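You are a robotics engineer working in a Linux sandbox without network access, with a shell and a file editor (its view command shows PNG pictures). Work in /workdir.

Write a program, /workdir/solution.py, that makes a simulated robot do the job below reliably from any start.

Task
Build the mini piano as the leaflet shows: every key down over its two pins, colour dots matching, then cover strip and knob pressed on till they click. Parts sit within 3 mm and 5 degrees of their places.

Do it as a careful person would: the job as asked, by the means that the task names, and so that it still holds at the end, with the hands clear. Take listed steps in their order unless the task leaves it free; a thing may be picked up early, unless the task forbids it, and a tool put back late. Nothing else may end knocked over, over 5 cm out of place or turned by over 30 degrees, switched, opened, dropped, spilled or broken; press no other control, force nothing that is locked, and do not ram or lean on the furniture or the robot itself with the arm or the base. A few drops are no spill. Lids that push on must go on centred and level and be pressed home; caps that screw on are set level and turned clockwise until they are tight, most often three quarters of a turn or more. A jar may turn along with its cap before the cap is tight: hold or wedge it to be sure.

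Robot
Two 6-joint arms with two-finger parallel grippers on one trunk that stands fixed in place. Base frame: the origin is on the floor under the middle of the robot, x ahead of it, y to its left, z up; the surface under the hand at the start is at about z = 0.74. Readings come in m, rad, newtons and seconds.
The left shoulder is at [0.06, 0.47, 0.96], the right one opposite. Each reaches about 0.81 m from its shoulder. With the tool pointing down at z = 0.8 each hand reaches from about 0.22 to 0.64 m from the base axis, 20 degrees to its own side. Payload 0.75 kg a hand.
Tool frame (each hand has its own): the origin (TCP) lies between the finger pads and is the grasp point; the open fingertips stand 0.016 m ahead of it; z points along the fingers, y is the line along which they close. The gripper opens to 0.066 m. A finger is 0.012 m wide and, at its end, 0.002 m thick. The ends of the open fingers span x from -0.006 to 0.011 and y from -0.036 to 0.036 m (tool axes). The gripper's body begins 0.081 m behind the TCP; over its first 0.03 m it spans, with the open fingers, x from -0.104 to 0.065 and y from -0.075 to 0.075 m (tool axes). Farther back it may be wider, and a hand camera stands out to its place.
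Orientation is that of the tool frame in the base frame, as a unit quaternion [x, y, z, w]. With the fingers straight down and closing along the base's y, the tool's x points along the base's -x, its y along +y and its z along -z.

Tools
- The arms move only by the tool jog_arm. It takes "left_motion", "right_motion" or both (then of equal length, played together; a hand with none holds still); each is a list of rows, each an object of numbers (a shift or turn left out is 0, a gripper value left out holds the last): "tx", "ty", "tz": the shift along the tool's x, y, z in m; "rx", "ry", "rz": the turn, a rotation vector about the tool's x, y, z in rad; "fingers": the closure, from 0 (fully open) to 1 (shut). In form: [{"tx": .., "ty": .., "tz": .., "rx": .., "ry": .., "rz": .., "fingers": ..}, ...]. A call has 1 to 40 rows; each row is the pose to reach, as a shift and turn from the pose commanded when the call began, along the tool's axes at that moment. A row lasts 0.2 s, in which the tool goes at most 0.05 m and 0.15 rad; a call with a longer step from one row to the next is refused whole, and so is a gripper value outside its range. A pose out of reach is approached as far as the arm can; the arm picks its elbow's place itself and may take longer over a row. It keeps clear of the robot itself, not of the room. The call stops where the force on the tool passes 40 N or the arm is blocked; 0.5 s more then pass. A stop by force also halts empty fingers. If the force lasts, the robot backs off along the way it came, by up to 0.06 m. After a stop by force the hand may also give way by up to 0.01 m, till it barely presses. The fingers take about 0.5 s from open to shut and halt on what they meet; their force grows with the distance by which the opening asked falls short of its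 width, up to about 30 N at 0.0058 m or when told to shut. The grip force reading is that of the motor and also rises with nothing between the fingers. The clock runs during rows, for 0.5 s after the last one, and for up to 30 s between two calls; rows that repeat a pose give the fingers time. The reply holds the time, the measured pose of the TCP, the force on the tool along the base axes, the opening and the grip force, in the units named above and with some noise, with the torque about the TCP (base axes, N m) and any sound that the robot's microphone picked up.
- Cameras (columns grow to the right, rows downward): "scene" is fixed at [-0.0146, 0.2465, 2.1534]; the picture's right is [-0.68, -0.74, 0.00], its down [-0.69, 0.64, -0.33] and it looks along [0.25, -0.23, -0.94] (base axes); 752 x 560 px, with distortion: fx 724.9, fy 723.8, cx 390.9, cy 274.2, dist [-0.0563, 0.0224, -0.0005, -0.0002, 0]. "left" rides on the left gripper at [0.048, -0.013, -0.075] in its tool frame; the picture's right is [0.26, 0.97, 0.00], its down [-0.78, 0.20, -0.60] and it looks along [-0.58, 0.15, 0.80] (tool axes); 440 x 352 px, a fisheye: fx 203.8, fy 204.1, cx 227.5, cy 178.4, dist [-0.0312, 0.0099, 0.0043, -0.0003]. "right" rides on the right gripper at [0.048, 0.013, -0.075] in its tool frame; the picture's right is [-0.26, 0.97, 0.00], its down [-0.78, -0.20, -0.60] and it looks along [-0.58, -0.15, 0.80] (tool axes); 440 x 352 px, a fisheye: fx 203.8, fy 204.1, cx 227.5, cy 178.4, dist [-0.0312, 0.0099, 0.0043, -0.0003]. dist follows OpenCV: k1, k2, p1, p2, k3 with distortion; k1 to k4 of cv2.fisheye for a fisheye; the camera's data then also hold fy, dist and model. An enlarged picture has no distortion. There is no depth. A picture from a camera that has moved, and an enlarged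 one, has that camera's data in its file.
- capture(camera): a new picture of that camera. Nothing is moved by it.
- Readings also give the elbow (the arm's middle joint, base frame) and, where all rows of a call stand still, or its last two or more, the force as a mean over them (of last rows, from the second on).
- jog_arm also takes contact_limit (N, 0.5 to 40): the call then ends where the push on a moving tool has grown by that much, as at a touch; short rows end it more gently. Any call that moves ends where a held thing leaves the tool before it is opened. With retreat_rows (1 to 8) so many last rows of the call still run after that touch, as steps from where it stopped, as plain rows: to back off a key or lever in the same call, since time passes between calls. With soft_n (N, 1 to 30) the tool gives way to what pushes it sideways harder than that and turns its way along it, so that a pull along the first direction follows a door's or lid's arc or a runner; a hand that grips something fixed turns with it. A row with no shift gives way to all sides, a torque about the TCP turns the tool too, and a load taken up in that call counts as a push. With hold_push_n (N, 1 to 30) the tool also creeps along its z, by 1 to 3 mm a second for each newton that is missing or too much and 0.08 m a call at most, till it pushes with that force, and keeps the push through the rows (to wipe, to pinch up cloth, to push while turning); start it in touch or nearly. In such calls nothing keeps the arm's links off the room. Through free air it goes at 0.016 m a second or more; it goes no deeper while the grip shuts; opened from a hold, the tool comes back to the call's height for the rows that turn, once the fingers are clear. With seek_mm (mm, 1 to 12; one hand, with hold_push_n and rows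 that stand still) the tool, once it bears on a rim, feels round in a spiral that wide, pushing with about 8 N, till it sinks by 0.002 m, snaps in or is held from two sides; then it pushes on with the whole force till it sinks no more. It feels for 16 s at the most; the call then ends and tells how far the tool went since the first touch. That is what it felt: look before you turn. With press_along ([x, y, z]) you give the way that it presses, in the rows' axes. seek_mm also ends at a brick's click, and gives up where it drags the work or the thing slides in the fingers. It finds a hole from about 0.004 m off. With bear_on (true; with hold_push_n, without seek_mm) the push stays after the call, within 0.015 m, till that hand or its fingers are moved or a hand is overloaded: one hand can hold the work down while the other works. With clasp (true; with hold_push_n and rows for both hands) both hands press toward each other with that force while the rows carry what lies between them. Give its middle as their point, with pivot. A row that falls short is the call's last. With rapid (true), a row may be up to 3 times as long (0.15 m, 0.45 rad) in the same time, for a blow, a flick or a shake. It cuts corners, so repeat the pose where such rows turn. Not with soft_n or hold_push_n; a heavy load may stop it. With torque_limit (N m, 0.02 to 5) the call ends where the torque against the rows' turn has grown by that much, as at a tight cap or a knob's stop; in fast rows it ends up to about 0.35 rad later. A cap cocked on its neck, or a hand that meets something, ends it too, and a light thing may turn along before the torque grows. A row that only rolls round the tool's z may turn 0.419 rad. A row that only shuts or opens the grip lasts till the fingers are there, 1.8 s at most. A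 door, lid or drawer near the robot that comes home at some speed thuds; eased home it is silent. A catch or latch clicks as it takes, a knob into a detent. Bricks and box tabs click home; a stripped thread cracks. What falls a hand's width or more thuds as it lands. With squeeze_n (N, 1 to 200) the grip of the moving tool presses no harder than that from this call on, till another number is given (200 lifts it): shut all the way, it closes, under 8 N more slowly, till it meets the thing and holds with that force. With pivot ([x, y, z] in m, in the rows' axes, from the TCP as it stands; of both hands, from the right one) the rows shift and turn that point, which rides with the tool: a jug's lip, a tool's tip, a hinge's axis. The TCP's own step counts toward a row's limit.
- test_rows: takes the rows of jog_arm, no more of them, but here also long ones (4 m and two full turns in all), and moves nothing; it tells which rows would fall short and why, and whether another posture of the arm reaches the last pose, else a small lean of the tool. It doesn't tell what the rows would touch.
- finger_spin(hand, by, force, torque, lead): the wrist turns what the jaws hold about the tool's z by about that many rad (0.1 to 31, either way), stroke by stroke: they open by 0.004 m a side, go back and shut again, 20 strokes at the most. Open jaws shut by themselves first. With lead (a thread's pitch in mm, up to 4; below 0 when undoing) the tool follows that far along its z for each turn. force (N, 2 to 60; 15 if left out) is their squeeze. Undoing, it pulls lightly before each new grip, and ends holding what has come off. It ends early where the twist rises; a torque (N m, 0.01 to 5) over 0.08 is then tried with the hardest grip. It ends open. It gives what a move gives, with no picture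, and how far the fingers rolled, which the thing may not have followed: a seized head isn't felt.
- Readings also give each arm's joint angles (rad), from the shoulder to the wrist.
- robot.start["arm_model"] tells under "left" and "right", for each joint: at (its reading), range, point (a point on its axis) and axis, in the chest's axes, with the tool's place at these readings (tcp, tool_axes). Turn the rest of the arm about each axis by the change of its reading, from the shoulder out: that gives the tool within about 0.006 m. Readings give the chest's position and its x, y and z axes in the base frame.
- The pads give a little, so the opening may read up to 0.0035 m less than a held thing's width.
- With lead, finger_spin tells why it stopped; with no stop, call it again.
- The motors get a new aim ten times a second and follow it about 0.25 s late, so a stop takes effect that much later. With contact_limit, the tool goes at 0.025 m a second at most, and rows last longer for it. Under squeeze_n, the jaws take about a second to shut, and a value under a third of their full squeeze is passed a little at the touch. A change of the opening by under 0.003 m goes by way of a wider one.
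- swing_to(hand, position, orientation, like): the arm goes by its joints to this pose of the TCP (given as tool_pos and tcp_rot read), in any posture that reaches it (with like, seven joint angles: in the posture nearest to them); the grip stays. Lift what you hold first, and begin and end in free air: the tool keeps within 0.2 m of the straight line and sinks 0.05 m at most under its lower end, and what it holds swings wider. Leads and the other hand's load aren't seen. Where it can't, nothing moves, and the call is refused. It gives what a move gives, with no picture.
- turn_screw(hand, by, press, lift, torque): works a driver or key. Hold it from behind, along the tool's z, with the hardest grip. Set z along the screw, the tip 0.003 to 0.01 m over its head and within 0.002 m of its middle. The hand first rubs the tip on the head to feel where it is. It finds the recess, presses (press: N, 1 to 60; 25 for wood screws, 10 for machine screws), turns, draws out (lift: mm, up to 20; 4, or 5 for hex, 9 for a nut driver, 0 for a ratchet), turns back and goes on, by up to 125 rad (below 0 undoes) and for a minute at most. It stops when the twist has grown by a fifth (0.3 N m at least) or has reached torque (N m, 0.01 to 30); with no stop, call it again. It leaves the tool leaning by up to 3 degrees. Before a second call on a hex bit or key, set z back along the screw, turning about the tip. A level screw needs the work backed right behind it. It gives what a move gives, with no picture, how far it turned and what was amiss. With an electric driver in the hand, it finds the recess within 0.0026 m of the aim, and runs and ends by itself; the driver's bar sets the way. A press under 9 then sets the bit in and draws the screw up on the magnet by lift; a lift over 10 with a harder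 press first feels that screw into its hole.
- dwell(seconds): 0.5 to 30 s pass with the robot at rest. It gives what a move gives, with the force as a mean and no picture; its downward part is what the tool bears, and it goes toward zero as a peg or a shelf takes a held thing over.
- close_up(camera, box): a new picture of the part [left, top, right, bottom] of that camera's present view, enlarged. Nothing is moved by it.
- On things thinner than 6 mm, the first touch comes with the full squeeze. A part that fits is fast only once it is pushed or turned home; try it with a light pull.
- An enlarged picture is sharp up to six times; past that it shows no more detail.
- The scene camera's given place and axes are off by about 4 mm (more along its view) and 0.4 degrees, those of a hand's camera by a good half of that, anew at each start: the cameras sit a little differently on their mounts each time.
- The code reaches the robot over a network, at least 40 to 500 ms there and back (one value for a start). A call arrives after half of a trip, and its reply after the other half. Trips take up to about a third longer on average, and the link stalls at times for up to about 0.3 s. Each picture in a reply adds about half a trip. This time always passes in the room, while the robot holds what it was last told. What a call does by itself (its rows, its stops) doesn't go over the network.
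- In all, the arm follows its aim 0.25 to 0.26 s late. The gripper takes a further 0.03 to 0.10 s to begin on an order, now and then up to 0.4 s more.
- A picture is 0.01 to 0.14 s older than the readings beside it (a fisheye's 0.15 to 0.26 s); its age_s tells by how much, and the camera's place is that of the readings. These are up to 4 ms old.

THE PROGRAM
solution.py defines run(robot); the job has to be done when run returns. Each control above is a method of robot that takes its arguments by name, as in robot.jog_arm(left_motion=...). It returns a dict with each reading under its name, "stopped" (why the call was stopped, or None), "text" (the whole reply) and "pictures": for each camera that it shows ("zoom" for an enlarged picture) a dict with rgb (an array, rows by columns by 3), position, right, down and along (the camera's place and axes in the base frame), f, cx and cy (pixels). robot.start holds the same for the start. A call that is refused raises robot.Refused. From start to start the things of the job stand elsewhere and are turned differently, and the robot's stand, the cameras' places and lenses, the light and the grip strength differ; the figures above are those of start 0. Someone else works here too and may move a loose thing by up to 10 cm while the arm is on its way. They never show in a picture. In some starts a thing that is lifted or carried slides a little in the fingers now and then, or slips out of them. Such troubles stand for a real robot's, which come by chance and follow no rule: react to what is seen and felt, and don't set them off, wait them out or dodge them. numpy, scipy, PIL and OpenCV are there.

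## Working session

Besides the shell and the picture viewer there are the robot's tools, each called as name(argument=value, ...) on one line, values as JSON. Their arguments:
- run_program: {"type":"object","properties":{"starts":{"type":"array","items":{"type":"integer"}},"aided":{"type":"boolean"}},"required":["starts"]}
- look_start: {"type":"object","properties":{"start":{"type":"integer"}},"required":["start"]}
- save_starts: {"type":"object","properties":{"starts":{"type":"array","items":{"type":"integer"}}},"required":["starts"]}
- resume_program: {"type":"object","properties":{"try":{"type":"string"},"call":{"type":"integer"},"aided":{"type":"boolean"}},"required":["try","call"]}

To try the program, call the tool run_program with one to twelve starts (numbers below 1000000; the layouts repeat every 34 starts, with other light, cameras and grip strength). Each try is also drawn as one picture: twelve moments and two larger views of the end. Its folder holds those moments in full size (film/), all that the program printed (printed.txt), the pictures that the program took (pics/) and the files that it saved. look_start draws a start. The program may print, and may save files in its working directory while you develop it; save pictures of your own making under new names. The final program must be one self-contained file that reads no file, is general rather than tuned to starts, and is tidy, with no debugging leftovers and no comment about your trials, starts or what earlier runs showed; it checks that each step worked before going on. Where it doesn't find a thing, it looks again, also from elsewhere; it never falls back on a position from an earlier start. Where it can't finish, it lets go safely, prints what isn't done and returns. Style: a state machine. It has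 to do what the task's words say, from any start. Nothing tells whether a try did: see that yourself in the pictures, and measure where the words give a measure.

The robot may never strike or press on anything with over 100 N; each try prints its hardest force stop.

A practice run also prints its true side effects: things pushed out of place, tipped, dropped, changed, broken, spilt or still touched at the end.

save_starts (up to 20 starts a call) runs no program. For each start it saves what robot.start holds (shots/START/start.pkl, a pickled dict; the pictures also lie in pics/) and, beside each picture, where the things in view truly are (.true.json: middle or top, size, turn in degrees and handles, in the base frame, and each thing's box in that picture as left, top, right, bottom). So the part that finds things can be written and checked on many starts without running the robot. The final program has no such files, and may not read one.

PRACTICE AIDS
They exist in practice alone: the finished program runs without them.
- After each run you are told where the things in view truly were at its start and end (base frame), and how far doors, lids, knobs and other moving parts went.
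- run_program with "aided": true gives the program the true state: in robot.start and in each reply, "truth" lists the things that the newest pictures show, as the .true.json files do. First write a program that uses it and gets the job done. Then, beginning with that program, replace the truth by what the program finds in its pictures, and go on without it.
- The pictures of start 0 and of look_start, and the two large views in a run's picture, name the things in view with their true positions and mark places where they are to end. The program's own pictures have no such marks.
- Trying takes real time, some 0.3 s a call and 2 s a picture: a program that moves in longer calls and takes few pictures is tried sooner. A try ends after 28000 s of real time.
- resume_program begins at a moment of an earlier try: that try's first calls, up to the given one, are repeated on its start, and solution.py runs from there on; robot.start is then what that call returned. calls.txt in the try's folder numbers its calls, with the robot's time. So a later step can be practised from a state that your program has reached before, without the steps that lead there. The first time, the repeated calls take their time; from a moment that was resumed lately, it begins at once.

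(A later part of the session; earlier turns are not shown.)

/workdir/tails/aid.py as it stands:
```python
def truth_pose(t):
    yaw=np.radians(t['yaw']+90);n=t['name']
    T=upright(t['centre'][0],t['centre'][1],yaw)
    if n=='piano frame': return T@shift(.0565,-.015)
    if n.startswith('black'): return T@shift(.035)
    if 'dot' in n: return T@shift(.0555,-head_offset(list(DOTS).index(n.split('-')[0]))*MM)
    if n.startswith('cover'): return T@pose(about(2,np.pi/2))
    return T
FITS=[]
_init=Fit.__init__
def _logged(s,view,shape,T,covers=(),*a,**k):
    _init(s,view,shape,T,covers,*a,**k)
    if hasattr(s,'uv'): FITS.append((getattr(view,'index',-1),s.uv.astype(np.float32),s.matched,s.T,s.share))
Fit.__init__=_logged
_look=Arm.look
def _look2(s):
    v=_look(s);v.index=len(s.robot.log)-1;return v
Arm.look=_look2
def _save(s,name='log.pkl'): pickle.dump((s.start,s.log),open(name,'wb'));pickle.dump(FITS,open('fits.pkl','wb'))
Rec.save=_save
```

```bash
cd /workdir && head -c 29000 src/80_builder.py
```

```text
# ---------------------------------------------------------------- the job

PARKING = {'left': (0.3, 0.48, 1.0), 'right': (0.3, -0.48, 1.0)}
ASIDE = (0.3, -0.2, 1.03)
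SQUEEZE, FIRM_SQUEEZE = 20, 30
EMPTY_OPENING = 5 * MM
AT_REST = np.array([0.0015, 0.0015, 0.001, 0.005, 0.005, 0.012])
IN_HAND = np.array([0.0006, 0.0004, 0.0004, 0.004, 0.004, 0.005])
SLIDE = np.array([0.012, 0.001, 0.007, 0, 0.32, 0.04])
SEATED = np.array([0.0006, 0.0006, 0.0008, 0.01, 0.008, 0.006])
ASKEW = np.array([0.004, 0.004, 0.011, 0, 0.16, 0.04])
PIN_PLAY, SEAT_PLAY = 2.2 * MM, np.array([3, 3, 6]) * MM
LEAST_SHARE = 0.35
FRAME_SLACK = (0.001, 0.001, 0.001, 0.004, 0.004, 0.004)
PART_SLACK = (0.003, 0.003, 0.002, 0.03, 0.03, 0.03)
MOST_TROUBLES, MOST_SURVEYS, MOST_TRIMS = 30, 3, 24


def squared_up(held, grip):
    """How a part will sit once the fingers have shut on it, and by how much it may be turned from that.

    The pads centre it and turn it square, but a slanted grip may also jam as it is.
    """
    turn_to = lambda tip: np.cross((0, 1, 0), tip[:3, 1] * np.sign(tip[1, 1]))
    tip, slant = inverse(held), turn_to(grip) / 2
    middle = shift(tip[0, 3], grip[1, 3], tip[2, 3])
    return held @ shift(*tip[:3, 3]) @ pose(turn_matrix(turn_to(tip) - slant)) @ inverse(middle), np.abs(slant)


class Builder:
    """The state machine. Each state returns the next one; Trouble leads to `recover`."""

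    def __init__(self, robot):
        self.robot, self.bench = robot, Bench()
        self.arms = [Arm(robot, 'right'), Arm(robot, 'left')]
        self.out = self.arms[::-1]
        self.arm = self.plan = self.part = None
        self.taken = self.gripped = self.held = self.part_here = self.frame_here = self.seat = None
        self.mapped = False
        self.troubles = self.vain_surveys = self.failed_to_put = 0

    def run(self):
        state = self.survey
        while state is not None:
            try:
                state = state()
            except (Trouble, self.robot.Refused) as trouble:
                print('Trouble in %s: %s' % (state.__name__, trouble))
                self.troubles += 1
                if state == self.finish:
                    break
                state = self.recover if self.troubles < MOST_TROUBLES else self.finish
        undone = [part.name for part in self.bench.missing()]
        print('Not fitted: %s.' % ', '.join(undone) if undone else 'The piano is built.')

    # ---- helpers

    def park(self, but=None):
        for arm in [arm for arm in self.out if arm is not but]:
            travel(self.bench, arm, hand_down(PARKING[arm.side], np.pi), exact=False, opening=FULL_OPENING)
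            self.out.remove(arm)

    def go(self, arm, T, **how):
        """Takes one hand out over the table, with the other parked."""
        self.park(but=arm)
        self.arm, self.out = arm, [arm]
        if self.held is None:
            travel(self.bench, arm, T, opening=FULL_OPENING, **how)
        else:
            travel(self.bench, arm, T, self.part, self.held, **how)

    def scene_survey(self):
        view = View(self.robot.capture(camera='scene')['pictures']['scene'])
        enlarge = lambda box: View(self.robot.close_up(camera='scene', box=box)['pictures']['zoom'])
        covers = [planes @ view.T for arm in self.arms for planes in arm.link_solids()]
        return Survey(self.bench, view, view.T, covers, enlarge)

    def hand_survey(self, arm, view=None):
        return Survey(self.bench, view or arm.look(), arm.camera(), arm.finger_solids())

    def looks(self):
        """Surveys of the table from one place after another."""
        bench, right = self.bench, self.arms[0]
        self.park()
        yield self.scene_survey()
        self.go(right, hand_down(ASIDE, np.pi), exact=False)
        yield self.scene_survey()
        if bench.frame is None:
            yield self.hand_survey(right)
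            return
        points = bench.frame[:3, 3] + grid([-0.15, 0.07], [-0.4, -0.2, 0, 0.2, 0.4], [0])
        points[:, 0] = np.maximum(points[:, 0], BASE_PLATE_X + 0.09)
        seen = cv2.blur(bench.seen.astype(np.float32), (80, 80))[cells(*points.T[:2])]
        for point in points[np.lexsort((points[:, 1], (seen + 0.25).round()))]:
            arm = self.arms[int(point[1] > bench.frame[1, 3] + 0.1)]
            self.calibrate(arm)
            T, cost = viewpoints(bench, arm, point, 0.28)
            if np.isfinite(cost.min()):
                self.go(arm, T[np.argmin(cost + np.abs(wrap(yaw_of(T) - yaw_of(arm.tip()))) / 4)])
                yield self.hand_survey(arm)

    def calibrate(self, arm):
        """Finds the arm's fingertips and errors from four unlike views of the frame."""
        if arm.calibrated:
            return
        bench, views, fits = self.bench, [], []
        T, cost = viewpoints(bench, arm, apply(bench.frame, FRAME_MIDDLE), 0.21)
        postures = np.nan_to_num(arm.solve(T))
        cost += np.abs(postures[:, 5]) / 4
        for _ in range(7):
            best = cost.argmin()
            self.go(arm, T[best])
            views.append(arm.look())
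            guess = inverse(arm.camera()) @ bench.frame
            fit = search(views[-1], bench.piano(), guess, (0, 0, 0, 0.17, 0.17, 0.14), [0.02] * 3 + [0.1] * 3,
                         arm.finger_solids(), inverse(guess)[:3, 3], (8, 5, 3, 2, 2))
            if fit.share > 0.55:
                fits.append((arm.q, fit))
            if len(views) >= 4 and arm.find_fingertips(views) and len(fits) >= 4:
                break
            cost += 2.5 * np.exp(-(((postures - postures[best])[:, 3:] / (0.6, 0.8, 1.3)) ** 2).sum(1))
        if len(fits) < 2:
            bench.frame = None
            raise Trouble('the %s hand does not see the frame' % arm.side)
        for q, fit in fits:
            arm.calibrate(q, fit, bench.frame, FRAME_SLACK)
        arm.calibrated = True

    def sight(self, view, span):
        """Fits the part at rest, within `span` of where it was last seen."""
        arm, to_camera = self.arm, inverse(self.arm.camera())
        covers = arm.finger_solids() + self.bench.empty_frame.solids_at(to_camera @ self.bench.frame)
        ranges = span * np.array([1, 1, 0.4, 0, 0, 0 if isinstance(self.part, Knob) else 7])
        return search(view, self.part.shape, to_camera @ self.part_here, ranges, AT_REST + ranges / 2, covers)

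    def follow_part(self):
        fit = self.sight(self.arm.look(), 0)
        if fit.share < 0.4:
            raise Trouble('the %s is not under the hand' % self.part.name)
        self.part_here = self.arm.camera() @ fit.T

    def follow_load(self, view, play=np.zeros(6)):
        """Measures how the part sits in the fingers: as when it was gripped, unless it has plainly slid."""
        arm, shape = self.arm, self.part.shape
        if arm.opening < EMPTY_OPENING:
            raise Trouble('the %s is not in the fingers' % self.part.name)
        guess, covers, tip = inverse(arm.mount) @ self.gripped, arm.finger_solids(), inverse(self.gripped)[:3, 3]
        fit = search(view, shape, guess, play, IN_HAND + play / 2, covers, tip)
        slid = search(view, shape, guess, SLIDE + play, IN_HAND + (SLIDE + play) / 2.5, covers, tip)
        if slid.share > 0.55 and refutes(view, shape, slid, fit, covers):
            print('The %s has slid in the fingers.' % self.part.name)
            fit, self.gripped = slid, arm.mount @ slid.T
        self.held = arm.mount @ fit.T if fit.share > LEAST_SHARE else self.gripped
        return fit

    def follow_frame(self, view, covers, span=0.0, without=None):
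        arm = self.arm
        fit = search(view, self.bench.piano(without), inverse(arm.camera()) @ self.frame_here,
                     (span, span, span / 3, 0, 0, 4 * span), [0.002 + span / 4] * 3 + [0.01 + span] * 3,
                     arm.finger_solids() + covers)
        if fit.share > 0.45:
            self.frame_here = arm.camera() @ fit.T
        return fit

    def hole_errors(self, seat, span=0.0):
        """Where the held part's holes stand from their places, along the frame's axes."""
        view = self.arm.look()
        load = self.follow_load(view)
        if load.share <= LEAST_SHARE:
            raise Trouble('the %s is not to be seen in the fingers' % self.part.name)
        covers = self.part.shape.solids_at(load.T)
        if all(self.follow_frame(view, covers, wide).share <= 0.45 for wide in (span, span + 0.012)):
            return None
        return apply(inverse(self.frame_here) @ self.arm.tip() @ self.held - seat, self.part.holes)

    def fitted_pose(self, span):
        """The pose in the frame of the part just fitted: on its seat, unless it plainly stands askew."""
        shape, view = self.part.shape, self.arm.look()
        frame = self.follow_frame(view, shape.solids_at(inverse(self.arm.camera()) @ self.frame_here @ self.seat), span)
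        covers = self.arm.finger_solids() + self.bench.piano().solids_at(frame.T)
        fit = search(view, shape, frame.T @ self.seat, np.zeros(6), SEATED, covers)
        askew = search(view, shape, frame.T @ self.seat @ shift(z=0.009), ASKEW, SEATED + ASKEW / 1.5, covers)
        fit = askew if refutes(view, shape, askew, fit, covers) else fit
        return inverse(frame.T) @ fit.T if min(fit.share, frame.share) > 0.4 else None

    def let_go(self):
        arm = self.arm
        arm.set_fingers(min(FULL_OPENING, arm.opening + 6 * MM))
        self.held, self.failed_to_put = None, 0
        arm.move_joints(arm.raised(arm.q, 0.035), pace=0.008, exact=False, free=False)
        arm.move_joints(arm.raised(arm.q, 0.025), opening=FULL_OPENING)

    # ---- states

    def survey(self):
        """Looks until the frame and all loose parts are found."""
        bench = self.bench
        for look in self.looks():
            if bench.frame is not None or look.find_frame():
                if not self.mapped:
                    look.map_surroundings()
                    self.mapped = True
                look.find_parts()
                if not bench.unfound():
                    return self.choose
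        bench.false_spots.clear()
        self.vain_surveys += 1
        return self.choose

    def choose(self):
        """Picks the next part, the arm and the grip."""
        bench = self.bench
        if not bench.missing():
            return self.finish
        parts = [part for part in bench.due() if part.pose is not None and part.handlings < MOST_HANDLINGS]
        parts.sort(key=lambda part: part is not self.part)
        self.plan = None
        if parts and bench.frame is not None:
            self.plan = next_plan(bench, self.arms, parts) or cheapest(clearing_plans(bench, self.arms, parts))
        if self.plan is None:
            for part in bench.due():
                part.pose = None
            self.vain_surveys += bool(parts)
            return self.survey if self.vain_surveys < MOST_SURVEYS else self.finish
        if not self.plan.arm.calibrated:
            self.calibrate(self.plan.arm)
            return self.choose
        self.part = self.plan.part
        self.part.pose = self.plan.source
        self.part.handlings += 1
        print('%s: %s arm, %s' % (self.part.name, self.plan.arm.side, self.plan.way))
        return self.approach

    def approach(self):
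        """Hovers over the part and makes sure that it is there."""
        arm, part, bench = self.plan.arm, self.part, self.bench
        self.go(arm, shift(z=HOVER) @ part.pose @ self.plan.grip)
        self.part_here, view = part.pose, arm.look()
        fit = self.sight(view, 0.016)
        if fit.share < 0.55:
            spot, part.pose = apply(part.pose, part.middle), None
            part.distrust(self.plan.grip)
            self.hand_survey(arm, view).find_parts()
            if part.pose is not None:
                return self.choose
            bench.false_spots.append(spot)
            return self.survey
        off = twist_between(part.pose @ shift(*part.middle), arm.camera() @ fit.T @ shift(*part.middle))
        if np.hypot(*off[:2]) > 0.012 or abs(off[5]) > 0.1:
            part.pose = level(arm.camera() @ fit.T)
            return self.choose
        arm.calibrate(arm.q, fit, part.pose, PART_SLACK)
        self.part_here = arm.camera() @ fit.T
        return self.drag if self.plan.way == 'drag' else self.grasp

    def grasp(self):
        """Comes down on the part, grips it and lifts it."""
        arm, part, plan = self.arm, self.part, self.plan
        arm.move(shift(z=part.height - plan.grip[2, 3] + 0.012) @ self.part_here @ plan.grip, opening=plan.opening)
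        self.follow_part()
        for tries in range(6):
            arm.move(self.part_here @ plan.grip, pace=0.006, free=False, insist=True)
            self.follow_part()
            off = (inverse(self.part_here) @ arm.tip() - plan.grip)[:3, 3]
            if np.all(np.abs(off) < (np.array([3, 2.5, 1.3]) + 0.2 * tries) * MM):
                break
        if not -3 * MM < off[2] < 3.5 * MM:
            raise Trouble('the fingers do not get down round the %s' % part.name)
        held = inverse(arm.tip()) @ self.part_here
        arm.set_fingers(0, squeeze_n=FIRM_SQUEEZE if part.clicks else SQUEEZE)
        if arm.opening < EMPTY_OPENING:
            raise Trouble('the fingers missed the %s' % part.name)
        self.held, slant = squared_up(held, plan.grip)
        self.gripped = self.held
        outward = BASE_PLATE_X + 0.015 - apply(self.part_here, part.corners)[:, 0].min()
        if outward > 0:
            arm.move(shift(z=6 * MM) @ arm.tip(), pace=0.006, exact=False, free=False)
            arm.move(shift(x=outward) @ arm.tip(), pace=0.008, free=False)
        self.taken = arm.q
        arm.move_joints(arm.raised(arm.q, HOVER), pace=0.012)
        self.bench.bare = self.bench.bare_without(part)
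        self.follow_load(arm.look(), np.r_[np.array([1, 1.5, 1]) * MM + 0.006 * slant.sum(), slant])
        self.gripped = self.held
        return self.line_up if plan.way == 'seat' else self.set_down

    def drag(self):
        """Slides the part along the table under the fingertips."""
        arm, part, plan = self.arm, self.part, self.plan
        start = self.part_here @ plan.grip
        arm.move(shift(z=0.012) @ start)
        self.follow_part()
        start, end = self.part_here @ plan.grip, plan.goal @ inverse(part.pose) @ self.part_here @ plan.grip
        arm.move(shift(z=-5 * MM) @ start, pace=0.004, free=False)
        steps = int(np.linalg.norm(end[:3, 3] - start[:3, 3]) / 0.04) + 1
        for step in range(1, steps + 1):
            arm.move(shift(z=-5 * MM) @ nudge(start, twist_between(start, end) * step / steps), pace=0.005, free=False)
        arm.move_joints(arm.raised(arm.q, HOVER), pace=0.012)
        part.pose = plan.goal
        return self.check_spot

    def can_reach(self, goal):
        T = goal @ inverse(self.held)
        return np.all(self.arm.allows(self.arm.solve(np.array([T, shift(z=HOVER) @ T])), 0.3))

    def set_down(self):
        """Puts the held part on a free spot of the table."""
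        arm, part, bench = self.arm, self.part, self.bench
        grips = np.array([(inverse(self.held), arm.opening + 8 * MM, 0)], GRIP)
        goal = self.plan.goal
        planned = self.plan.way == 'relay' and not self.failed_to_put
        if not planned or np.isinf(grip_costs(arm, part, goal, grips, bench.heights(part))[0][0]):
            plan = cheapest(Relay(bench, self.arms, part).plans(arm, grips, arm.tip()[None], 0))
            if plan is None:
                return self.put_back
            goal = plan.goal
        self.go(arm, shift(z=HOVER) @ goal @ inverse(self.held))
        self.follow_load(arm.look())
        arm.move(shift(z=0.012) @ goal @ inverse(self.held), pace=0.015)
        arm.move(shift(z=-2 * MM) @ goal @ inverse(self.held), pace=0.005, free=False)
        part.pose = level(arm.tip() @ self.held)
        self.let_go()
        return self.check_spot

    def put_back(self):
        """Returns the held part to where it was taken."""
        arm = self.arm
        self.go(arm, arm.tip(arm.raised(self.taken, HOVER)))
        arm.move_joints(self.taken, pace=0.006, free=False)
        self.part.pose = level(arm.tip() @ self.held)
        self.let_go()
        return self.check_spot

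    def check_spot(self):
        """Notes where a part has come to lie."""
        self.part_here = self.part.pose
        fit = self.sight(self.arm.look(), 0.012)
        self.part.pose = level(self.arm.camera() @ fit.T) if fit.share > 0.55 else None
        return self.survey if self.part.pose is None else self.choose

    def line_up(self):
        """Brings the held part over its seat, and finds the frame there."""
        arm, part, bench = self.arm, self.part, self.bench
        seats = [turn for turn in part.seat @ part.turns if self.can_reach(bench.frame @ turn)]
        if not seats:
            return self.set_down
        self.seat = min(seats, key=lambda seat: abs(wrap(yaw_of(bench.frame @ seat) - yaw_of(self.plan.goal))))
        self.frame_here = bench.frame
        self.go(arm, shift(z=HOVER) @ bench.frame @ self.seat @ inverse(self.held))
        if self.hole_errors(self.seat, 0.008) is None:
            return self.find_frame_again
        off = twist_between(bench.frame @ shift(*FRAME_MIDDLE), self.frame_here @ shift(*FRAME_MIDDLE))
        if np.hypot(*off[:2]) > 8 * MM or abs(off[5]) > 0.04:
            bench.frame = level(self.frame_here)
        return self.lower

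    def find_frame_again(self):
        """Draws the load back and looks for the frame from above."""
        arm = self.arm
        self.troubles += 1
        arm.move_joints(arm.raised(arm.q, 0.04), exact=False)
        for aside in (0.3, 0.3):
            arm.move_joints(arm.q + (aside * np.sign(arm.shoulder[1, 3]), 0, 0, 0, 0, 0), exact=False)
            if self.scene_survey().find_frame():
                return self.line_up if self.troubles < MOST_TROUBLES else self.set_down
        return self.set_down

    def lower(self):
        """Lowers the part over its pins, lining it up at each stage; where it catches, it goes back a stage.

        A white key's head is aimed a little away from the neighbour that it may land on.
        """
        arm, part, crowded = self.arm, self.part, self.bench.crowded_side(self.part)
        stage, tries, aim = 0, 0, -0.5 * MM * crowded
        for _ in range(MOST_TRIMS):
            gripped, seat = self.gripped, self.seat @ pose(about(2, -aim / part.length))
            fingertips = apply(inverse(self.held), rectangle(-0.005, 0.005, -part.width / 2, part.width / 2, 0))
            lowest = max(part.stages[-1], part.guard + 1 * MM - fingertips[:, 2].min())
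            height = max(part.stages[stage], lowest)
            arm.trim(self.frame_here @ shift(z=height) @ seat @ inverse(self.held), apply(self.held, part.holes),
                     pace=0.005 if stage else 0.012, free=stage == 0, insist=True)
            errors = self.hole_errors(seat)
            if errors is None:
                raise Trouble('the frame is not to be seen under the %s' % part.name)
            aside, down = np.abs(errors[:, :2]).max(), stage == 0 or errors[:, 2].max() < height + 3 * MM
            lined_up = down and aside < (0.75 + 0.15 * tries) * MM
            on_pins = aside < PIN_PLAY and np.all(errors[:, 2] < part.engaged)
            if stage and (on_pins or lined_up and height < lowest + 2 * MM):
                return self.press if part.clicks else self.release
            if lined_up:
                stage, tries = stage + 1, 0
            elif stage and (aside > PIN_PLAY or tries > 2 * down or self.gripped is not gripped):
                if isinstance(part, WhiteKey) and not down and errors[1, 2] < KEY_HEIGHT + 2 * MM:
                    aim = np.clip(aim - 0.5 * MM * (crowded or np.sign(errors[1, 1])), -1.2 * MM, 1.2 * MM)
                stage, tries = stage - 1, 0
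            else:
                tries += 1
        raise Trouble('the %s does not go over its pins' % part.name)

    def press(self):
        """Presses the part on, a little more each time, till it clicks."""
        arm, part = self.arm, self.part
        T = self.frame_here @ self.seat @ inverse(self.held)
        arm.clicked = False
        for depth in (1, 3, 5, 7, 9, 12):
            arm.move(shift(z=-depth * MM) @ T, pace=0.004, free=False)
            if arm.clicked:
                arm.move(T, pace=0.004, free=False)
                return self.release
        raise Trouble('the %s does not click' % part.name)

    def release(self):
        self.let_go()
        return self.check_seat

    def check_seat(self):
        """Sees whether the part is down on its seat; in doubt, also from the side."""
        arm, part = self.arm, self.part
        part.pose = None
        for aside in (0, 0.16, -0.32):
            if aside:
                arm.move_joints(arm.q + (aside * np.sign(arm.shoulder[1, 3]), 0, 0, 0, 0, 0))
            fitted = self.fitted_pose(0.008 if aside else 0.004)
            if fitted is not None and np.all(np.abs(apply(fitted - self.seat, part.holes)) < SEAT_PLAY):
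                part.placed, self.vain_surveys = True, 0
                return self.choose
            if fitted is not None:
                part.pose, self.part_here = self.bench.frame @ fitted, self.frame_here @ fitted
        print('The %s is not down on its seat.' % part.name)
        part.handlings += 1
        if part.pose is None or part.handlings > MOST_HANDLINGS:
            part.pose = None
            return self.survey
        return self.grasp

    def recover(self):
        """Rises clear, then puts down what is still held, or takes stock anew."""
        arm = self.arm
        if arm is None or arm not in self.out:
            return self.survey
        if self.plan is not None:
            self.plan.part.distrust(self.plan.grip)
        if self.held is not None:
            rise = np.clip(TABLE_Z + 0.12 - arm.tip()[2, 3], 0.01, 0.06)
            arm.move_joints(arm.raised(arm.q, rise), pace=0.01, free=False)
            if arm.opening > EMPTY_OPENING:
                self.failed_to_put += 1
                return self.put_back if self.failed_to_put > 2 else self.set_down
        self.let_go()
        if self.part is not None and not self.part.placed:
            self.part.pose = None
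        return self.survey

    def finish(self):
        """Lets go of anything still held, on the table, and takes the hands clear."""
        if self.held is not None:
            self.put_back()
        self.park()


def run(robot):
    Builder(robot).run()
```

```bash
cd /workdir && cat src/50_arm.py && cat tails/dev.py && cat tails/drop.py && cat build.py
```

```text
# ---------------------------------------------------------------- arms

JOINTS = [0, 1, 3, 4, 5, 6]
UPPER_ARM = np.array([0.0595, 0.0, 0.3])
FOREARM = np.array([0.0, 0.0, 0.3])
WRIST_TO_TCP = 0.1998
TCP_TO_TIP = shift(0.002, 0.0, 0.016)
FULL_OPENING = 0.066
JOINT_STEP = np.array([0.08, 0.05, 0.06, 0.14, 0.14, 0.14])
JOINT_SCATTER = np.array([1.2, 3.0, 4.0, 2.0, 3.0, 2.5]) * 1e-3
MOST_STALL, MOST_MISS = 0.016, 0.025
ROW_NAMES = ('tx', 'ty', 'tz', 'rx', 'ry', 'rz')


def forward(q):
    """TCP poses relative to the shoulder."""
    q = np.moveaxis(np.asarray(q, float), -1, 0)
    upper = about(2, q[0]) @ about(1, q[1])
    fore = upper @ about(1, q[2])
    R = fore @ about(2, q[3]) @ about(1, q[4]) @ about(2, q[5])
    return pose(R, upper @ UPPER_ARM + fore @ FOREARM + R[..., 2] * WRIST_TO_TCP)


def backward(T):
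    """Elbow-up joint angles for TCP poses relative to the shoulder; nan out of reach."""
    x, y, z = np.moveaxis(T[..., :3, 3] - T[..., :3, 2] * WRIST_TO_TCP, -1, 0)
    a, b, crank = np.linalg.norm(UPPER_ARM), FOREARM[2], np.arctan2(UPPER_ARM[0], UPPER_ARM[2])
    with np.errstate(invalid='ignore'):
        bend = np.arccos((x * x + y * y + z * z - a * a - b * b) / (2 * a * b))
    q0 = np.arctan2(y, x)
    q1 = np.arctan2(np.hypot(x, y), z) - np.arctan2(b * np.sin(bend), a + b * np.cos(bend)) - crank
    q2 = bend + crank
    W = about(1, -q1 - q2) @ about(2, -q0) @ T[..., :3, :3]
    return np.stack([q0, q1, q2, np.arctan2(W[..., 1, 2], W[..., 0, 2]),
                     np.arccos(np.clip(W[..., 2, 2], -1, 1)),
                     np.arctan2(W[..., 2, 1], -W[..., 2, 0])], -1)


def route(start, end, pace):
    """Postures, one a row, that take the TCP round the shoulder at an even rate of climb."""
    def at(share):
        q = start + (end - start) * share[:, None]
        T = forward(q)
        polar = np.array([(np.hypot(x, y), np.arctan2(y, x), z) for x, y, z in forward([start, end])[:, :3, 3]])
        radius, angle, z = (polar[0] + (polar[1] - polar[0]) * share[:, None]).T
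        T[:, :3, 3] = np.c_[radius * np.cos(angle), radius * np.sin(angle), z]
        change = wrap(backward(T) - q)
        return q + change if np.all(np.abs(change) < 0.6) else q

    share = np.linspace(0, 1, 17)
    q = at(share)
    T = forward(q)
    steps = np.array([twist_between(a, b) for a, b in zip(T, T[1:])])
    rows = np.max([np.abs(np.diff(q, axis=0) / JOINT_STEP).max(1),
                   np.linalg.norm(steps[:, :3], axis=1) / pace,
                   np.linalg.norm(steps[:, 3:], axis=1) / 0.12], 0)
    rows = np.r_[0, np.cumsum(rows + 1e-9)]
    count = int(rows[-1]) + 2
    ease = np.minimum(1, 0.55 * np.minimum(np.arange(1, count + 1), np.arange(count, 0, -1)))
    return at(np.interp(np.r_[0, np.cumsum(ease)] / ease.sum() * rows[-1], rows, share))


def joint_play(q):
    """Sag of the soft joints under gravity, and half the width of their dead band."""
    reach = np.hypot(*forward(q)[:2, 3])
    fore = reach - (about(1, q[1]) @ UPPER_ARM)[0]
    sag = np.array([0, 2 + 44 * reach, 13 - 28 * fore, 0, 0, 0])
    band = np.array([2.4, 9 + 24 * reach, 1 + 28 * fore, 3, 4.5, 4.5])
    return sag * 1e-3, band * 1e-3


class Arm:
    """One arm. Its poses are those of the point between the fingertips.

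    `errors` holds what the readings are off by: six joint angles and the shoulder's place.
    `refused` lists the poses that the robot would not go to.
    """

    def __init__(self, robot, side):
        self.robot, self.side = robot, side
        model = robot.start['arm_model'][side]
        mirror = np.sign(model['axis'][0][2])
        self.signs = np.array([mirror, 1, 1, mirror, 1, mirror])
        chest = pose(np.array(robot.start['chest axes']).T, robot.start['chest position'])
        self.shoulder = chest @ shift(*model['point'][1])
        self.limits = np.array(model['range'])[JOINTS]
        tcp = self.shoulder @ forward(np.array(model['at'])[JOINTS] * self.signs)
        self.mount = inverse(tcp @ TCP_TO_TIP) @ View(robot.start['pictures'][side]).T
        self.errors = np.zeros(9)
        self.doubt = np.diag([0.025, 0.02, 0.02, 0.05, 0.04, 0.05, 0.008, 0.008, 0.004]) ** 2
        self.extra_lag, self.stall = np.zeros((3, 6)), np.zeros(6)
        self.read(robot.start)
        self.command, self.command_known = self.q.copy(), False
        self.calibrated = self.clicked = False
        self.refused = []

    def read(self, reply):
        self.reply = reply
        self.q = np.array(reply[self.side + '_joint angles'])[JOINTS] * self.signs
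        self.opening = reply[self.side + '_grip_width']

    def tip(self, q=None, errors=None):
        q = self.q if q is None else q
        errors = self.errors if errors is None else errors
        return shift(*errors[6:]) @ self.shoulder @ forward(q + errors[:6]) @ TCP_TO_TIP

    def camera(self):
        return self.tip() @ self.mount

    def solve(self, T):
        base = shift(*self.errors[6:]) @ self.shoulder
        return wrap(backward(inverse(base) @ T @ inverse(TCP_TO_TIP)) - self.errors[:6])

    def allows(self, q, reserve=0.0):
        """Whether postures keep off the joints' ends, the straight elbow and the straight wrist."""
        margin = reserve * np.array([0.03, 0.015, 0.06, 0.03, 0.04, 0.06])
        low = np.maximum(self.limits[:, 0] + 0.01, [-1.6, -9, 0.36, -1.7, 0.2, -9])
        high = np.minimum(self.limits[:, 1] - 0.01, [1.6, 9, 2.8, 1.7, 9, 9])
        return np.all((q > low + margin) & (q < high - margin), -1)

    def look(self):
        return View(self.robot.capture(camera=self.side)['pictures'][self.side])

    def finger_solids(self):
        return finger_shape(self.opening).solids_at(inverse(self.mount))

    def link_solids(self):
        """Solids that hold the whole arm."""
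        upper = about(2, self.q[0]) @ about(1, self.q[1])
        elbow, tip = upper @ UPPER_ARM, inverse(self.shoulder) @ self.tip()
        wrist, cube = apply(tip, (0, 0, -0.21)), grid(*[(-0.055, 0.055)] * 3)
        shape = Shape()
        for a, b in ((-0.12 * UP, 0 * UP), (0 * UP, elbow), (elbow, wrist)):
            shape.solid(np.r_[a + cube, b + cube] / MM)
        shape.solid(apply(tip, hand_points(FULL_OPENING) * 1.1) / MM)
        return shape.solids_at(self.shoulder)

    def find_fingertips(self, views):
        """Corrects the camera's place on the hand. The dark fingers stand out in the brightest of many views."""
        blend = View({**views[0].picture, 'rgb': np.max([view.rgb for view in views], 0)})
        fit = search(blend, fingertip_shape(self.opening), inverse(self.mount), (0.005, 0.005, 0.007, 0, 0, 0),
                     [0.004] * 3 + [0.002] * 3, reaches=(3, 2, 2))
        if fit.share > 0.7:
            self.mount = inverse(fit.T)
        return fit.share > 0.7

    def calibrate(self, q, fit, true_pose, slack):
        """Corrects `errors` by a fit, made in posture q, of something whose pose is known to within `slack`."""
        noise = np.linalg.inv(fit.information + np.eye(6)) + np.diag(slack) ** 2
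        miss = lambda errors: twist_between(true_pose, self.tip(q, errors) @ self.mount @ fit.T)
        errors = self.errors
        for _ in range(3):
            J = np.stack([miss(errors + step) - miss(errors - step) for step in np.eye(9) * 1e-4], 1) / 2e-4
            gain = self.doubt @ J.T @ np.linalg.inv(J @ self.doubt @ J.T + noise)
            errors = self.errors - gain @ (miss(errors) + J @ (self.errors - errors))
        self.errors, self.doubt = errors, self.doubt - gain @ J @ self.doubt

    def send(self, commands, opening=None, **options):
        """Plays joint commands, one a row."""
        gap = twist_between(forward(self.command), forward(commands[0])).reshape(2, 3)
        extra = int(np.max(np.linalg.norm(gap, axis=1) / (0.045, 0.14)))
        commands = [*np.linspace(self.command, commands[0], 2 * extra + 2)[1:-1], *commands]
        for first in range(0, len(commands), 40):
            some, origin = commands[first:first + 40], forward(self.command)
            rows = [dict(zip(ROW_NAMES, twist_between(origin, T).tolist())) for T in forward(some)]
            if opening is not None:
                rows[0]['fingers'] = float(np.clip(1 - opening / FULL_OPENING, 0, 1))
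            self.read(self.robot.jog_arm(**{self.side + '_motion': rows}, **options))
            self.command = np.array(some[-1])
            self.clicked |= 'snap' in self.reply['text']
            short = 'short by' in self.reply['text']
            if short:
                self.refused.append(forward(commands[-1]))
            if short or self.reply['stopped']:
                self.command, self.command_known = self.q.copy(), False
                raise Trouble('the %s arm was stopped: %s' % (self.side, self.reply['stopped'] or 'out of reach'))

    def set_fingers(self, opening, **options):
        self.send([self.command], opening, **options)

    def settle_command(self):
        """An absolute order, in free air, after which the commanded pose is known."""
        q = self.q - joint_play(self.q)[0]
        T = self.shoulder @ forward(q)
        self.read(self.robot.swing_to(hand=self.side, position=T[:3, 3].tolist(),
                                      orientation=Rotation.from_matrix(T[:3, :3]).as_quat().tolist(),
                                      like=np.insert(q * self.signs, 2, 0).tolist()))
        self.command, self.command_known = q, not self.reply['stopped']

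    def move_joints(self, goal, pace=0.04, exact=True, free=True, insist=False, opening=None):
        """Moves with each joint's command led by its sag and dead band, and ends inside the band.

        In `free` air, or past the goal, what it misses the goal by is learnt for the next moves.
        To `insist` is to lead a joint further by what it has just stalled short.
        """
        if free and not self.command_known:
            self.settle_command()
        path = route(self.q, goal, pace)
        ways = np.sign(np.gradient(path, axis=0)).astype(int) * (np.ptp(path, axis=0) > 0.8e-3)
        lead = insist * self.stall * (np.sign(self.stall) == ways[-1]) * np.exp(-np.abs(goal - self.q) / 0.06)
        joints, commands = np.arange(6), []
        for q, way in zip(path, ways):
            sag, band = joint_play(q)
            commands.append(q - sag + way * band - self.extra_lag[way, joints] + lead)
        if exact:
            commands += [commands[-1]] * 2 + [goal - sag - self.extra_lag[0]]
        self.send(commands, opening)
        short = (goal - self.q) * way
        stall = way * np.clip(np.abs(lead) + np.maximum(0.35 * short, short - 2.5e-3), 0, MOST_STALL)
        self.stall = np.where(way == 0, self.stall, stall)
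        wanted, missed = ((forward(a) - forward(b))[:3, 3] for a, b in ((goal, path[0]), (self.q, goal)))
        if exact and free and np.linalg.norm(missed) > MOST_MISS:
            raise Trouble('the %s arm does not get to where it is sent' % self.side)
        if exact and (free or wanted @ missed > 0):
            miss = (self.q - goal - lead) * (np.abs(goal - path[0]) > 3e-3) * np.abs(way)
            self.extra_lag += 0.15 * np.clip(miss, -8e-3, 8e-3)
            self.extra_lag[way, joints] += 0.2 * np.clip(miss, -8e-3, 8e-3) + 0.4 * way * np.clip(way * miss - 5e-3, 0, 0.012)

    def posture(self, T):
        q = self.solve(T)
        if not self.allows(q):
            raise Trouble('a pose is out of the %s arm\'s reach' % self.side)
        return q

    def move(self, T, **how):
        self.move_joints(self.posture(T), **how)

    def trim(self, T, points, **how):
        """Brings points of the hand to where T has them by few joints, as each that moves adds scatter."""
        goal = self.posture(T)
        place = lambda tip: np.r_[(apply(tip, points) * (1, 1, 0.4)).ravel() / np.sqrt(len(points)),
                                  0.025 * twist_between(T, tip)[3:]]
        J = np.stack([place(self.tip(goal + step)) - place(T) for step in np.eye(6) * 1e-4], 1) / 1e-4
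        choices = []
        for moving in grid(*[(False, True)] * 6):
            off = (self.q - goal) * ~moving
            off[moving] = -np.linalg.pinv(J[:, moving]) @ J @ off
            choices.append((np.sum((J @ off) ** 2) + np.sum((J * JOINT_SCATTER * moving) ** 2) / 2, off))
        q = goal + min(choices, key=lambda choice: choice[0])[1]
        self.move_joints(q if self.allows(q) else goal, **how)

    def raised(self, q, height):
        """A posture that much higher, drawn in toward the shoulder as far as that takes."""
        T = self.tip(q)
        inward = unit((self.shoulder[:3, 3] - T[:3, 3]) * (1, 1, 0))
        for back in (0, 0.15, 0.4, 1):
            higher = self.solve(shift(*(UP + back * inward) * height) @ T)
            if self.allows(higher) and np.abs(higher - q).max() < 1:
                return higher
        return q - (0, height / 0.45, 0, 0, 0, 0)
import pickle,time,traceback,functools
np.set_printoptions(precision=1,suppress=True,linewidth=200)
_T=open('trace.txt','w');LOG=[];FITS=[];_now=[0]
def tr(*a): _T.write('[%d] %.0fs '%(len(LOG)-1,_now[0])+' '.join(map(str,a))+'\n');_T.flush()
_print=print
def print(*a):
    tr('##',*a)
    if not str(a[0]).endswith((', seat',', relay',', drag','fingers.')): _print(str(a[0])[:110])
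def _small(r): return {a:({c:{**p,'rgb':cv2.imencode('.jpg',np.asarray(p['rgb']),[1,97])[1]} for c,p in b.items()} if a=='pictures' and b else b) for a,b in r.items()}
class Rec:
    def __init__(s,robot): s.robot=robot;s.start=robot.start;s.Refused=robot.Refused
    def __getattr__(s,n):
        def f(**k):
            r=getattr(s.robot,n)(**k); LOG.append((n,k,_small(r)));_now[0]=r.get('t',_now[0])
            x=[l for l in r.get('text','').split('\n') if l.startswith(('heard','stopped')) or 'short by' in l]
            if x and n!='test_rows': tr('!!',x)
            return r
        return f
_vi=View.__init__
def _vi2(s,p): _vi(s,p);s.index=len(LOG)-1
View.__init__=_vi2
_search=search
def search(view,*a,**k):
    f=_search(view,*a,**k)
    if hasattr(f,'uv'): FITS.append((view.index,f.uv.astype(np.float32),f.matched,f.T,f.share))
    return f
def _wrap(cls,name,post):
    g=getattr(cls,name)
    @functools.wraps(g)
    def f(s,*a,**k):
        pre={n:getattr(s,n,None) for n in ('held','part_here','frame_here','errors','mount','q')};r=g(s,*a,**k);post(s,r,pre,*a);return r
    setattr(cls,name,f)
def _tw(a,b): return twist_between(a,b)*1e3
_wrap(Builder,'sight',lambda s,f,p,*a:tr(' sight %.2f/%d'%(f.share,f.count),_tw(s.part_here,s.arm.camera()@f.T),'tip',(inverse(s.arm.camera()@f.T)@s.arm.tip()-s.plan.grip)[:3,3]*1e3))
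_wrap(Builder,'follow_load',lambda s,f,p,*a:tr(' load %.2f/%d'%(f.share,f.count),_tw(p['held'],s.held),'at',inverse(s.held)[:3,3]*1e3,'w %.1f'%(s.arm.opening*1e3)))
_wrap(Builder,'follow_frame',lambda s,f,p,*a:tr(' frame %.2f/%d'%(f.share,f.count),_tw(p['frame_here'],s.arm.camera()@f.T)))
_wrap(Builder,'hole_errors',lambda s,e,p,*a:tr(' ERR',None if e is None else e.ravel()*1e3))
_wrap(Arm,'find_fingertips',lambda s,e,p,*a:tr(' tips',e,_tw(inverse(p['mount']),inverse(s.mount))))
_wrap(Arm,'calibrate',lambda s,e,p,q,f,T,*a:tr(' cal %.2f'%f.share,_tw(T,s.tip(q,p['errors'])@s.mount@f.T),'->',_tw(T,s.tip(q)@s.mount@f.T)))
_ref=refutes
def refutes(view,shape,new,old,covers):
    a,b=support(view,shape,new.T,old.T,covers),support(view,shape,old.T,new.T,covers)
    if a>3 or old.share<.6: tr('  rival %d:%d %.2f:%.2f'%(a,b,new.share,old.share),_tw(old.T,new.T))
    return _ref(view,shape,new,old,covers)
MOVES=[]
_wrap(Arm,'move_joints',lambda s,e,p,goal,*a:MOVES.append((len(LOG)-1,s.side,p['q'],goal,s.q)))
_wrap(Survey,'find_parts',lambda s,e,p:tr(' unfound',[q.name for q in s.bench.unfound()]))
_wrap(Survey,'measure',lambda s,e,p,v,c,sh,*a:tr('   meas %d %.2f'%(len(sh.edges),e[0]),e[1][:2,3]*1e3))
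def _state(s,r,p):
    if r: tr('->',r.__name__,*(['cost %.1f grip'%s.plan.cost,s.plan.grip[:3,3]*1e3,'z',s.plan.grip[:3,2]*10,'x',np.sign(s.plan.grip[0,0]),'src',s.plan.source[:2,3]*1e3,'goal',s.plan.goal[:2,3]*1e3] if r.__name__=='approach' else []))
    if r and HOOK: HOOK(s,r)
HOOK=None
STATES='survey choose approach grasp drag set_down put_back check_spot line_up find_frame_again lower press release check_seat recover inspect right_part unstick finish'.split()
for _n in [n for n in STATES if hasattr(Builder,n)]: _wrap(Builder,_n,_state)
def _dump(robot):
    L=LOG
    pickle.dump((robot.start,L),open('log.pkl','wb'));pickle.dump(FITS,open('fits.pkl','wb'));pickle.dump(MOVES,open('moves.pkl','wb'))
MOST_TROUBLES=12
def _guard(name):
    g=getattr(Builder,name)
    @functools.wraps(g)
    def f(s):
        try: return g(s)
        except (Trouble,s.robot.Refused): raise
        except Exception as e:
            tr('CRASH',traceback.format_exc());raise Trouble('CRASH '+repr(e))
    setattr(Builder,name,f)
for _n in [n for n in STATES if hasattr(Builder,n)]: _guard(_n)
def run(robot):
    try: Builder(Rec(robot)).run()
    except Exception: _print(''.join(traceback.format_exc().splitlines(True)[-7:]))
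    _print('t %.0f cpu %.0f calls %d mem %d'%(_now[0],time.process_time(),len(LOG),__import__('resource').getrusage(0).ru_maxrss/1e3));_dump(robot)
_grasp=Builder.grasp
def grasp(s):
    _grasp(s);a=s.arm;p=s.part;T=a.tip()@s.held
    a.set_fingers(a.opening+.004);s.robot.dwell(seconds=.5);s.held=None;a.set_fingers(FULL_OPENING);a.look()
    _print('drop',p.name,np.round(p.pose[:2,3],2).tolist(),'tilt %.2f'%tilt_of(T))
    b=s.bench;b.fixed=np.maximum(b.fixed,.027*grown(footprint(apply(p.pose,p.corners)),.008));b.parts.remove(p);s.part=None
    return s.choose
Builder.grasp=grasp
_mp=make_parts
def make_parts():
    P=_mp()
    for p in P: p.step=0 if isinstance(p,(BlackKey,Knob)) else 1
    return P
_ch=Builder.choose
def choose(s):
    if s.bench.missing()[0].step and not any(p.step==0 for p in s.bench.missing()):
        s.park();s.scene_survey();return None
    s.bench.parts.sort(key=lambda p:p.step)
    return _ch(s)
Builder.choose=choose
import sys,glob
parts=[open(f).read().strip('\n') for f in sorted(glob.glob('/workdir/src/*.py'))]
text='\n\n\n'.join(parts)+'\n'
open('/workdir/dev/lib.py','w').write(text)
for t in sys.argv[1:]: text+='\n\n'+open(t).read()
open('/workdir/solution.py','w').write(text)
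compile(text,'solution.py','exec')
```

```bash
cd /workdir && for f in runs/019_* runs/02[013]_*; do grep -H -B3 -E "not in the fingers|left the|slipped" $f/trace.txt | grep -vE " sight| frame | cal " | cut -c1-200; done 2>/dev/null | head -50; echo; for f in runs/019_* runs/02[013]_*; do awk -v f=$f '/-> /{st=$4} /has slid/{print f, $1, st}' $f/trace.txt; done 2>/dev/null | awk '{print $1,$3}' | sort | uniq -c
```

```text
runs/019_start10/trace.txt:[527] 1003s !! ['stopped in row 10 (right hand): the held thing left the tool; the commanded pose is now the measured one']
runs/019_start10/trace.txt:[527] 1003s ## Trouble in grasp: the right arm was stopped: stopped in row 10 (right hand): the held thing left the tool; the commanded pose is now the measured one
runs/020_start34/trace.txt:[553] 971s !! ['stopped in row 10 (right hand): the held thing left the tool; the commanded pose is now the measured one']
runs/020_start34/trace.txt:[553] 971s ## Trouble in grasp: the right arm was stopped: stopped in row 10 (right hand): the held thing left the tool; the commanded pose is now the measured one
runs/020_start34/trace.txt-[554] 974s -> set_down
runs/020_start34/trace.txt:[557] 977s ## Trouble in set_down: the cover strip is not in the fingers
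runs/023_start87/trace.txt-[429] 812s  load 0.75/81 [ 1.4  0.2  1.3 -0.  -0.7  2.4] at [-95.9  -5.   10.3] w 22.3
runs/023_start87/trace.txt-[429] 812s -> line_up
runs/023_start87/trace.txt:[430] 816s !! ['stopped in row 11 (right hand): the held thing left the tool; the commanded pose is now the measured one']
runs/023_start87/trace.txt:[430] 816s ## Trouble in line_up: the right arm was stopped: stopped in row 11 (right hand): the held thing left the tool; the commanded pose is now the measured one
--
runs/023_start87/trace.txt:[472] 916s !! ['stopped in row 10 (left hand): the held thing left the tool; the commanded pose is now the measured one']
runs/023_start87/trace.txt:[472] 916s ## Trouble in grasp: the left arm was stopped: stopped in row 10 (left hand): the held thing left the tool; the commanded pose is now the measured one
runs/023_start96/trace.txt-[406] 753s -> grasp
runs/023_start96/trace.txt:[412] 764s !! ['stopped in row 10 (right hand): the held thing left the tool; the commanded pose is now the measured one']
runs/023_start96/trace.txt:[412] 764s ## Trouble in grasp: the right arm was stopped: stopped in row 10 (right hand): the held thing left the tool; the commanded pose is now the measured one
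--
runs/023_start96/trace.txt-[429] 795s  load 0.73/132 [ 0.4  0.3  0.1  0.4 -1.8  3.6] at [-94.5  -1.6   9.5] w 22.0
runs/023_start96/trace.txt-[429] 795s -> line_up
runs/023_start96/trace.txt:[431] 801s !! ['heard: thud', 'stopped in row 18 (right hand): the held thing left the tool; the commanded pose is now the measured one']
runs/023_start96/trace.txt:[431] 801s ## Trouble in line_up: the right arm was stopped: stopped in row 18 (right hand): the held thing left the tool; the commanded pose is now the measured one

      1 runs/019_start0 grasp
      3 runs/019_start0 lower
      2 runs/019_start10 grasp
      1 runs/019_start10 line_up
      2 runs/019_start10 lower
      1 runs/019_start10 set_down
      1 runs/019_start28 grasp
     10 runs/019_start28 lower
      1 runs/019_start4 lower
      4 runs/019_start7 lower
      2 runs/020_start34 grasp
      1 runs/020_start34 line_up
      2 runs/020_start34 lower
      2 runs/020_start37 grasp
      1 runs/020_start44 grasp
      1 runs/020_start44 line_up
     11 runs/020_start44 lower
      1 runs/020_start44 set_down
      1 runs/020_start51 line_up
      2 runs/020_start51 lower
      1 runs/020_start56 grasp
      6 runs/020_start56 lower
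      5 runs/020_start58 lower
      2 runs/020_start62 grasp
     13 runs/020_start62 lower
      1 runs/020_start62 set_down
      1 runs/021_start40 set_down
      1 runs/021_start46 lower
      2 runs/021_start49 lower
      1 runs/021_start60 line_up
      1 runs/021_start60 lower
      2 runs/021_start68 lower
      1 runs/021_start71 grasp
      1 runs/021_start71 line_up
      2 runs/021_start71 lower
      2 runs/021_start71 set_down
      3 runs/021_start75 lower
      1 runs/021_start78 lower
      1 runs/021_start78 set_down
      2 runs/023_start76 lower
      1 runs/023_start76 set_down
      1 runs/023_start80 line_up
      1 runs/023_start80 lower
      1 runs/023_start80 set_down
     10 runs/023_start85 lower
      2 runs/023_start87 grasp
      1 runs/023_start87 line_up
      1 runs/023_start87 lower
      1 runs/023_start92 grasp
      1 runs/023_start92 line_up
      3 runs/023_start92 lower
      1 runs/023_start96 line_up
      3 runs/023_start96 lower
      4 runs/023_start97 lower
      1 runs/023_start97 set_down
```

```bash
cd /workdir && cat dev/dbg.py dev/layouts.py dev/ed.py tmp/plan5.py tmp/show.py; ls tmp | tr '\n' ' '
```

```text
import sys,pickle; sys.path.insert(0,'/workdir/dev')
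from lib import *
np.set_printoptions(precision=1,suppress=True,linewidth=200)
def draw(view,fits=(),scale=2,gain=.7,covers=()):
    im=(255*(view.rgb/255)**gain).astype(np.uint8)
    if covers:
        g=grid(np.linspace(-1.2,1.2,300),np.linspace(-1,1,250));a=np.linalg.norm(g,axis=1,keepdims=True)+1e-9;P=np.c_[g/a*np.sin(a),np.cos(a)]*.3
        uv=view.pixels(P[hidden(P,np.zeros(3),covers)]);uv=uv[view.shows(uv)].round().astype(int);im[uv[:,1],uv[:,0],2]=160
    im=cv2.resize(im,None,fx=scale,fy=scale,interpolation=cv2.INTER_CUBIC)
    for f,col in zip(fits,[(0,255,255),(0,255,0),(255,255,0)]*9):
        if not hasattr(f,'uv'): continue
        for u,ok in zip(f.uv,f.matched): cv2.circle(im,tuple(np.round(((u+.5)*scale-.5)*8).astype(int)),8,col if ok else (255,0,255),-1,cv2.LINE_AA,3)
    return im
def save(path,rgb): cv2.imwrite(path,np.ascontiguousarray(rgb[:,:,::-1]))
def tile(ims,cols):
    ims=list(ims);ims+=[0*ims[0]]*(-len(ims)%cols);return np.vstack([np.hstack(ims[i:i+cols]) for i in range(0,len(ims),cols)])
def load(p): return pickle.load(open(p,'rb'))
def load_run(tag):
    import glob
    d=sorted(glob.glob('/workdir/runs/%s*'%tag))[0];st,log=load(d+'/log.pkl')
    return d,st,log
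def picture(entry):
    p=dict(list(entry[2]['pictures'].values())[0])
    if p['rgb'].ndim<3: p['rgb']=cv2.imdecode(p['rgb'],1)
    return View(p)
import json
from dbg import *
exec(open('/workdir/tails/aid.py').read().split('FITS')[0])
def things(s):
    tr=[]
    for cam in ('scene','left','right'):
        for t in json.load(open('/workdir/shots/%d/pics/000_%s.true.json'%(s,cam)))['things']:
            if not any(t['name']==u['name'] and t['centre']==u['centre'] for u in tr): tr.append(t)
    return tr
def bench_of(s):
    tr=things(s);B=Bench();f=[t for t in tr if 'frame' in t['name']]
    if f: B.frame=truth_pose(f[0])
    else:
        st=load('/workdir/shots/%d/start.pkl'%s);v=View(st['pictures']['scene']);red=TopView(v,v.T,.046);red=red.red()
        k=(stamp([(-78,78,81,126),(-78,78,-126,-111),(72,80,-110,80)],0));sc=cv2.filter2D(red,-1,k)
        c=max([(x,y) for x in (.363,.413,.463) for y in (-.082,-.132,-.182,-.232)],key=lambda c:grown(sc,.008)[cells(*np.array(c))]);B.frame=upright(c[0]+.0565,c[1]-.015,0)
    bl=sorted([t for t in tr if t['name'].startswith('black')],key=lambda t:-t['centre'][1])
    for p in B.parts:
        m=[bl.pop(0)] if p.step==0 and bl else [t for t in tr if t['name'].split('-')[0].replace('volume ','').split()[0]==p.name.split()[0] and p.step]
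        p.pose=truth_pose(m[0]) if m else None
    cx,cy=B.frame[:2,3]-(.0565,-.015);X,Y=np.moveaxis(MAP_XY,-1,0)
    B.right_end=cy-.54;B.fixed=np.maximum(B.fixed,(Y<cy-.55)*1.);B.fixed=np.maximum(B.fixed,np.clip((X-cx-.225)*1.6,0,.26)*(abs(Y-cy)<.24))
    B.bare=(B.fixed==0)&(Y<.3)
    return B
class Fake:
    def __init__(s,st): s.start=st
def edit(p,*pairs):
    s=open('/workdir/'+p).read()
    for a,b in zip(pairs[::2],pairs[1::2]):
        assert s.count(a)==1,(p,a,s.count(a));s=s.replace(a,b)
    open('/workdir/'+p,'w').write(s)
def between(p,a,b,new):
    s=open('/workdir/'+p).read();i=s.index(a);j=s.index(b,i) if b else len(s);open('/workdir/'+p,'w').write(s[:i]+new+s[j:])
# planner with perturbed poses / arm errors / realistic bare map.  plan5.py seed starts...
import sys,time; sys.path.insert(0,'/workdir/dev')
from layouts import *
seed=int(sys.argv[1])
for s in map(int,sys.argv[2:]):
    rng=np.random.default_rng(seed*100+s)
    B=bench_of(s);R=Fake(load('shots/%d/start.pkl'%s));arms=[Arm(R,'right'),Arm(R,'left')];out=[];t0=time.time();n=0
    for a in arms: a.errors=rng.normal(size=9)*np.sqrt(np.diag(a.doubt))*.8
    cx,cy=B.frame[:2,3]-(.0565,-.015);X,Y=np.moveaxis(MAP_XY,-1,0)
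    G=shift(*rng.normal(size=2)*.005);B.frame=G@B.frame
    for p in B.parts:
        if p.pose is None: p.placed=True
        else: p.pose=G@shift(*rng.normal(size=2)*.0015)@p.pose
    B.bare=(B.fixed==0)&(Y<cy+.42)&(X>cx-.21)&~(grown(footprint(B.frame_corners()),.01)>0)
    for p in B.missing(): B.bare&=~(grown(footprint(apply(p.pose,p.corners)),.007)>0)
    while B.missing():
        due=[p for p in B.due() if p.handlings<5];due.sort(key=lambda p:-p.handlings)
        P=next_plan(B,arms,due) if due else None;c=''
        if P is None and due: P=cheapest(clearing_plans(B,arms,due));c='CLEAR-'
        if P is None: out.append('STUCK '+B.due()[0].name);B.due()[0].placed=True;continue
        p=P.part;p.handlings+=1;g=P.grip[:3,1];n+=1;B.bare=B.bare_without(p)
        if c or P.cost>5.5 or p.handlings>2: out.append(c+'%s%s:%s%.0f%s'%(P.arm.side[0].upper(),P.way[0],p.name[:3],P.cost,'/%.1f,%.1f'%(abs(g[2]),abs(g[0])) if abs(g[1])<.999 and P.way!='drag' else ''))
        if P.way=='seat': p.placed=True
        else: p.pose=shift(*rng.normal(size=2)*.002)@P.goal
    print(seed,s,n,'%.0fs'%(time.time()-t0),' '.join(out),flush=True)
import sys; sys.path.insert(0,'/workdir/dev')
from dbg import *
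d,st,log=load_run(sys.argv[1]);F=load(d+'/fits.pkl');cols=int(sys.argv[2]);scale=float(sys.argv[3]);ims=[]
for a in sys.argv[4:]:
    i=int(a.strip('r'));v=picture(log[i]);fs=[]
    for k,uv,m,T,sh in F:
        if k==i and 'r' not in a: fs.append(type('f',(),dict(uv=uv,matched=m)))
    im=draw(v,fs[-3:],scale*440/v.size[0]);im=cv2.copyMakeBorder(im,0,max(0,round(352*scale)-im.shape[0]),0,0,0)[:round(352*scale),:round(440*scale)];cv2.putText(im,a,(4,18),0,.6,(255,255,0),2);ims.append(im)
save('/workdir/tmp/a.png',tile(ims,cols))
a.png an1.py an10.py an11.py an12.py an13.py an14.py an15.py an16.py an17.py an2.py an3.py an4.py an5.py an6.py an7.py an8.py an9.py ap1.py ap2.py ap3.py b.png ba1.pkl base.pkl base.py base2.py bk.py body.py body2.py c.png cmds.py collect1.py det1.py det2.py det3.py e.py fits.pkl fm.py k12.py knob.py lag.pkl lag.py lag2.py lag3.py lag4.py lag5.py lag6.py lag7.py land.py lay.py m0.png m1.png m2.png mont.py o.txt p1.txt p2.txt p3.txt plan1.py plan2.py plan3.py plan4.py plan5.py plan5v.py poses.pkl pr.py re1.py se0.txt se1.txt seg.sh show.py sighteval.py sights.pkl sightset.py smoke smoke.py smoke2.py stat.py t1.py t2.py t3.py t4.py t5.py t6.py t7.py t8.py top.py tr.sh wall.py wall2.py x.py zoom.py 
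```

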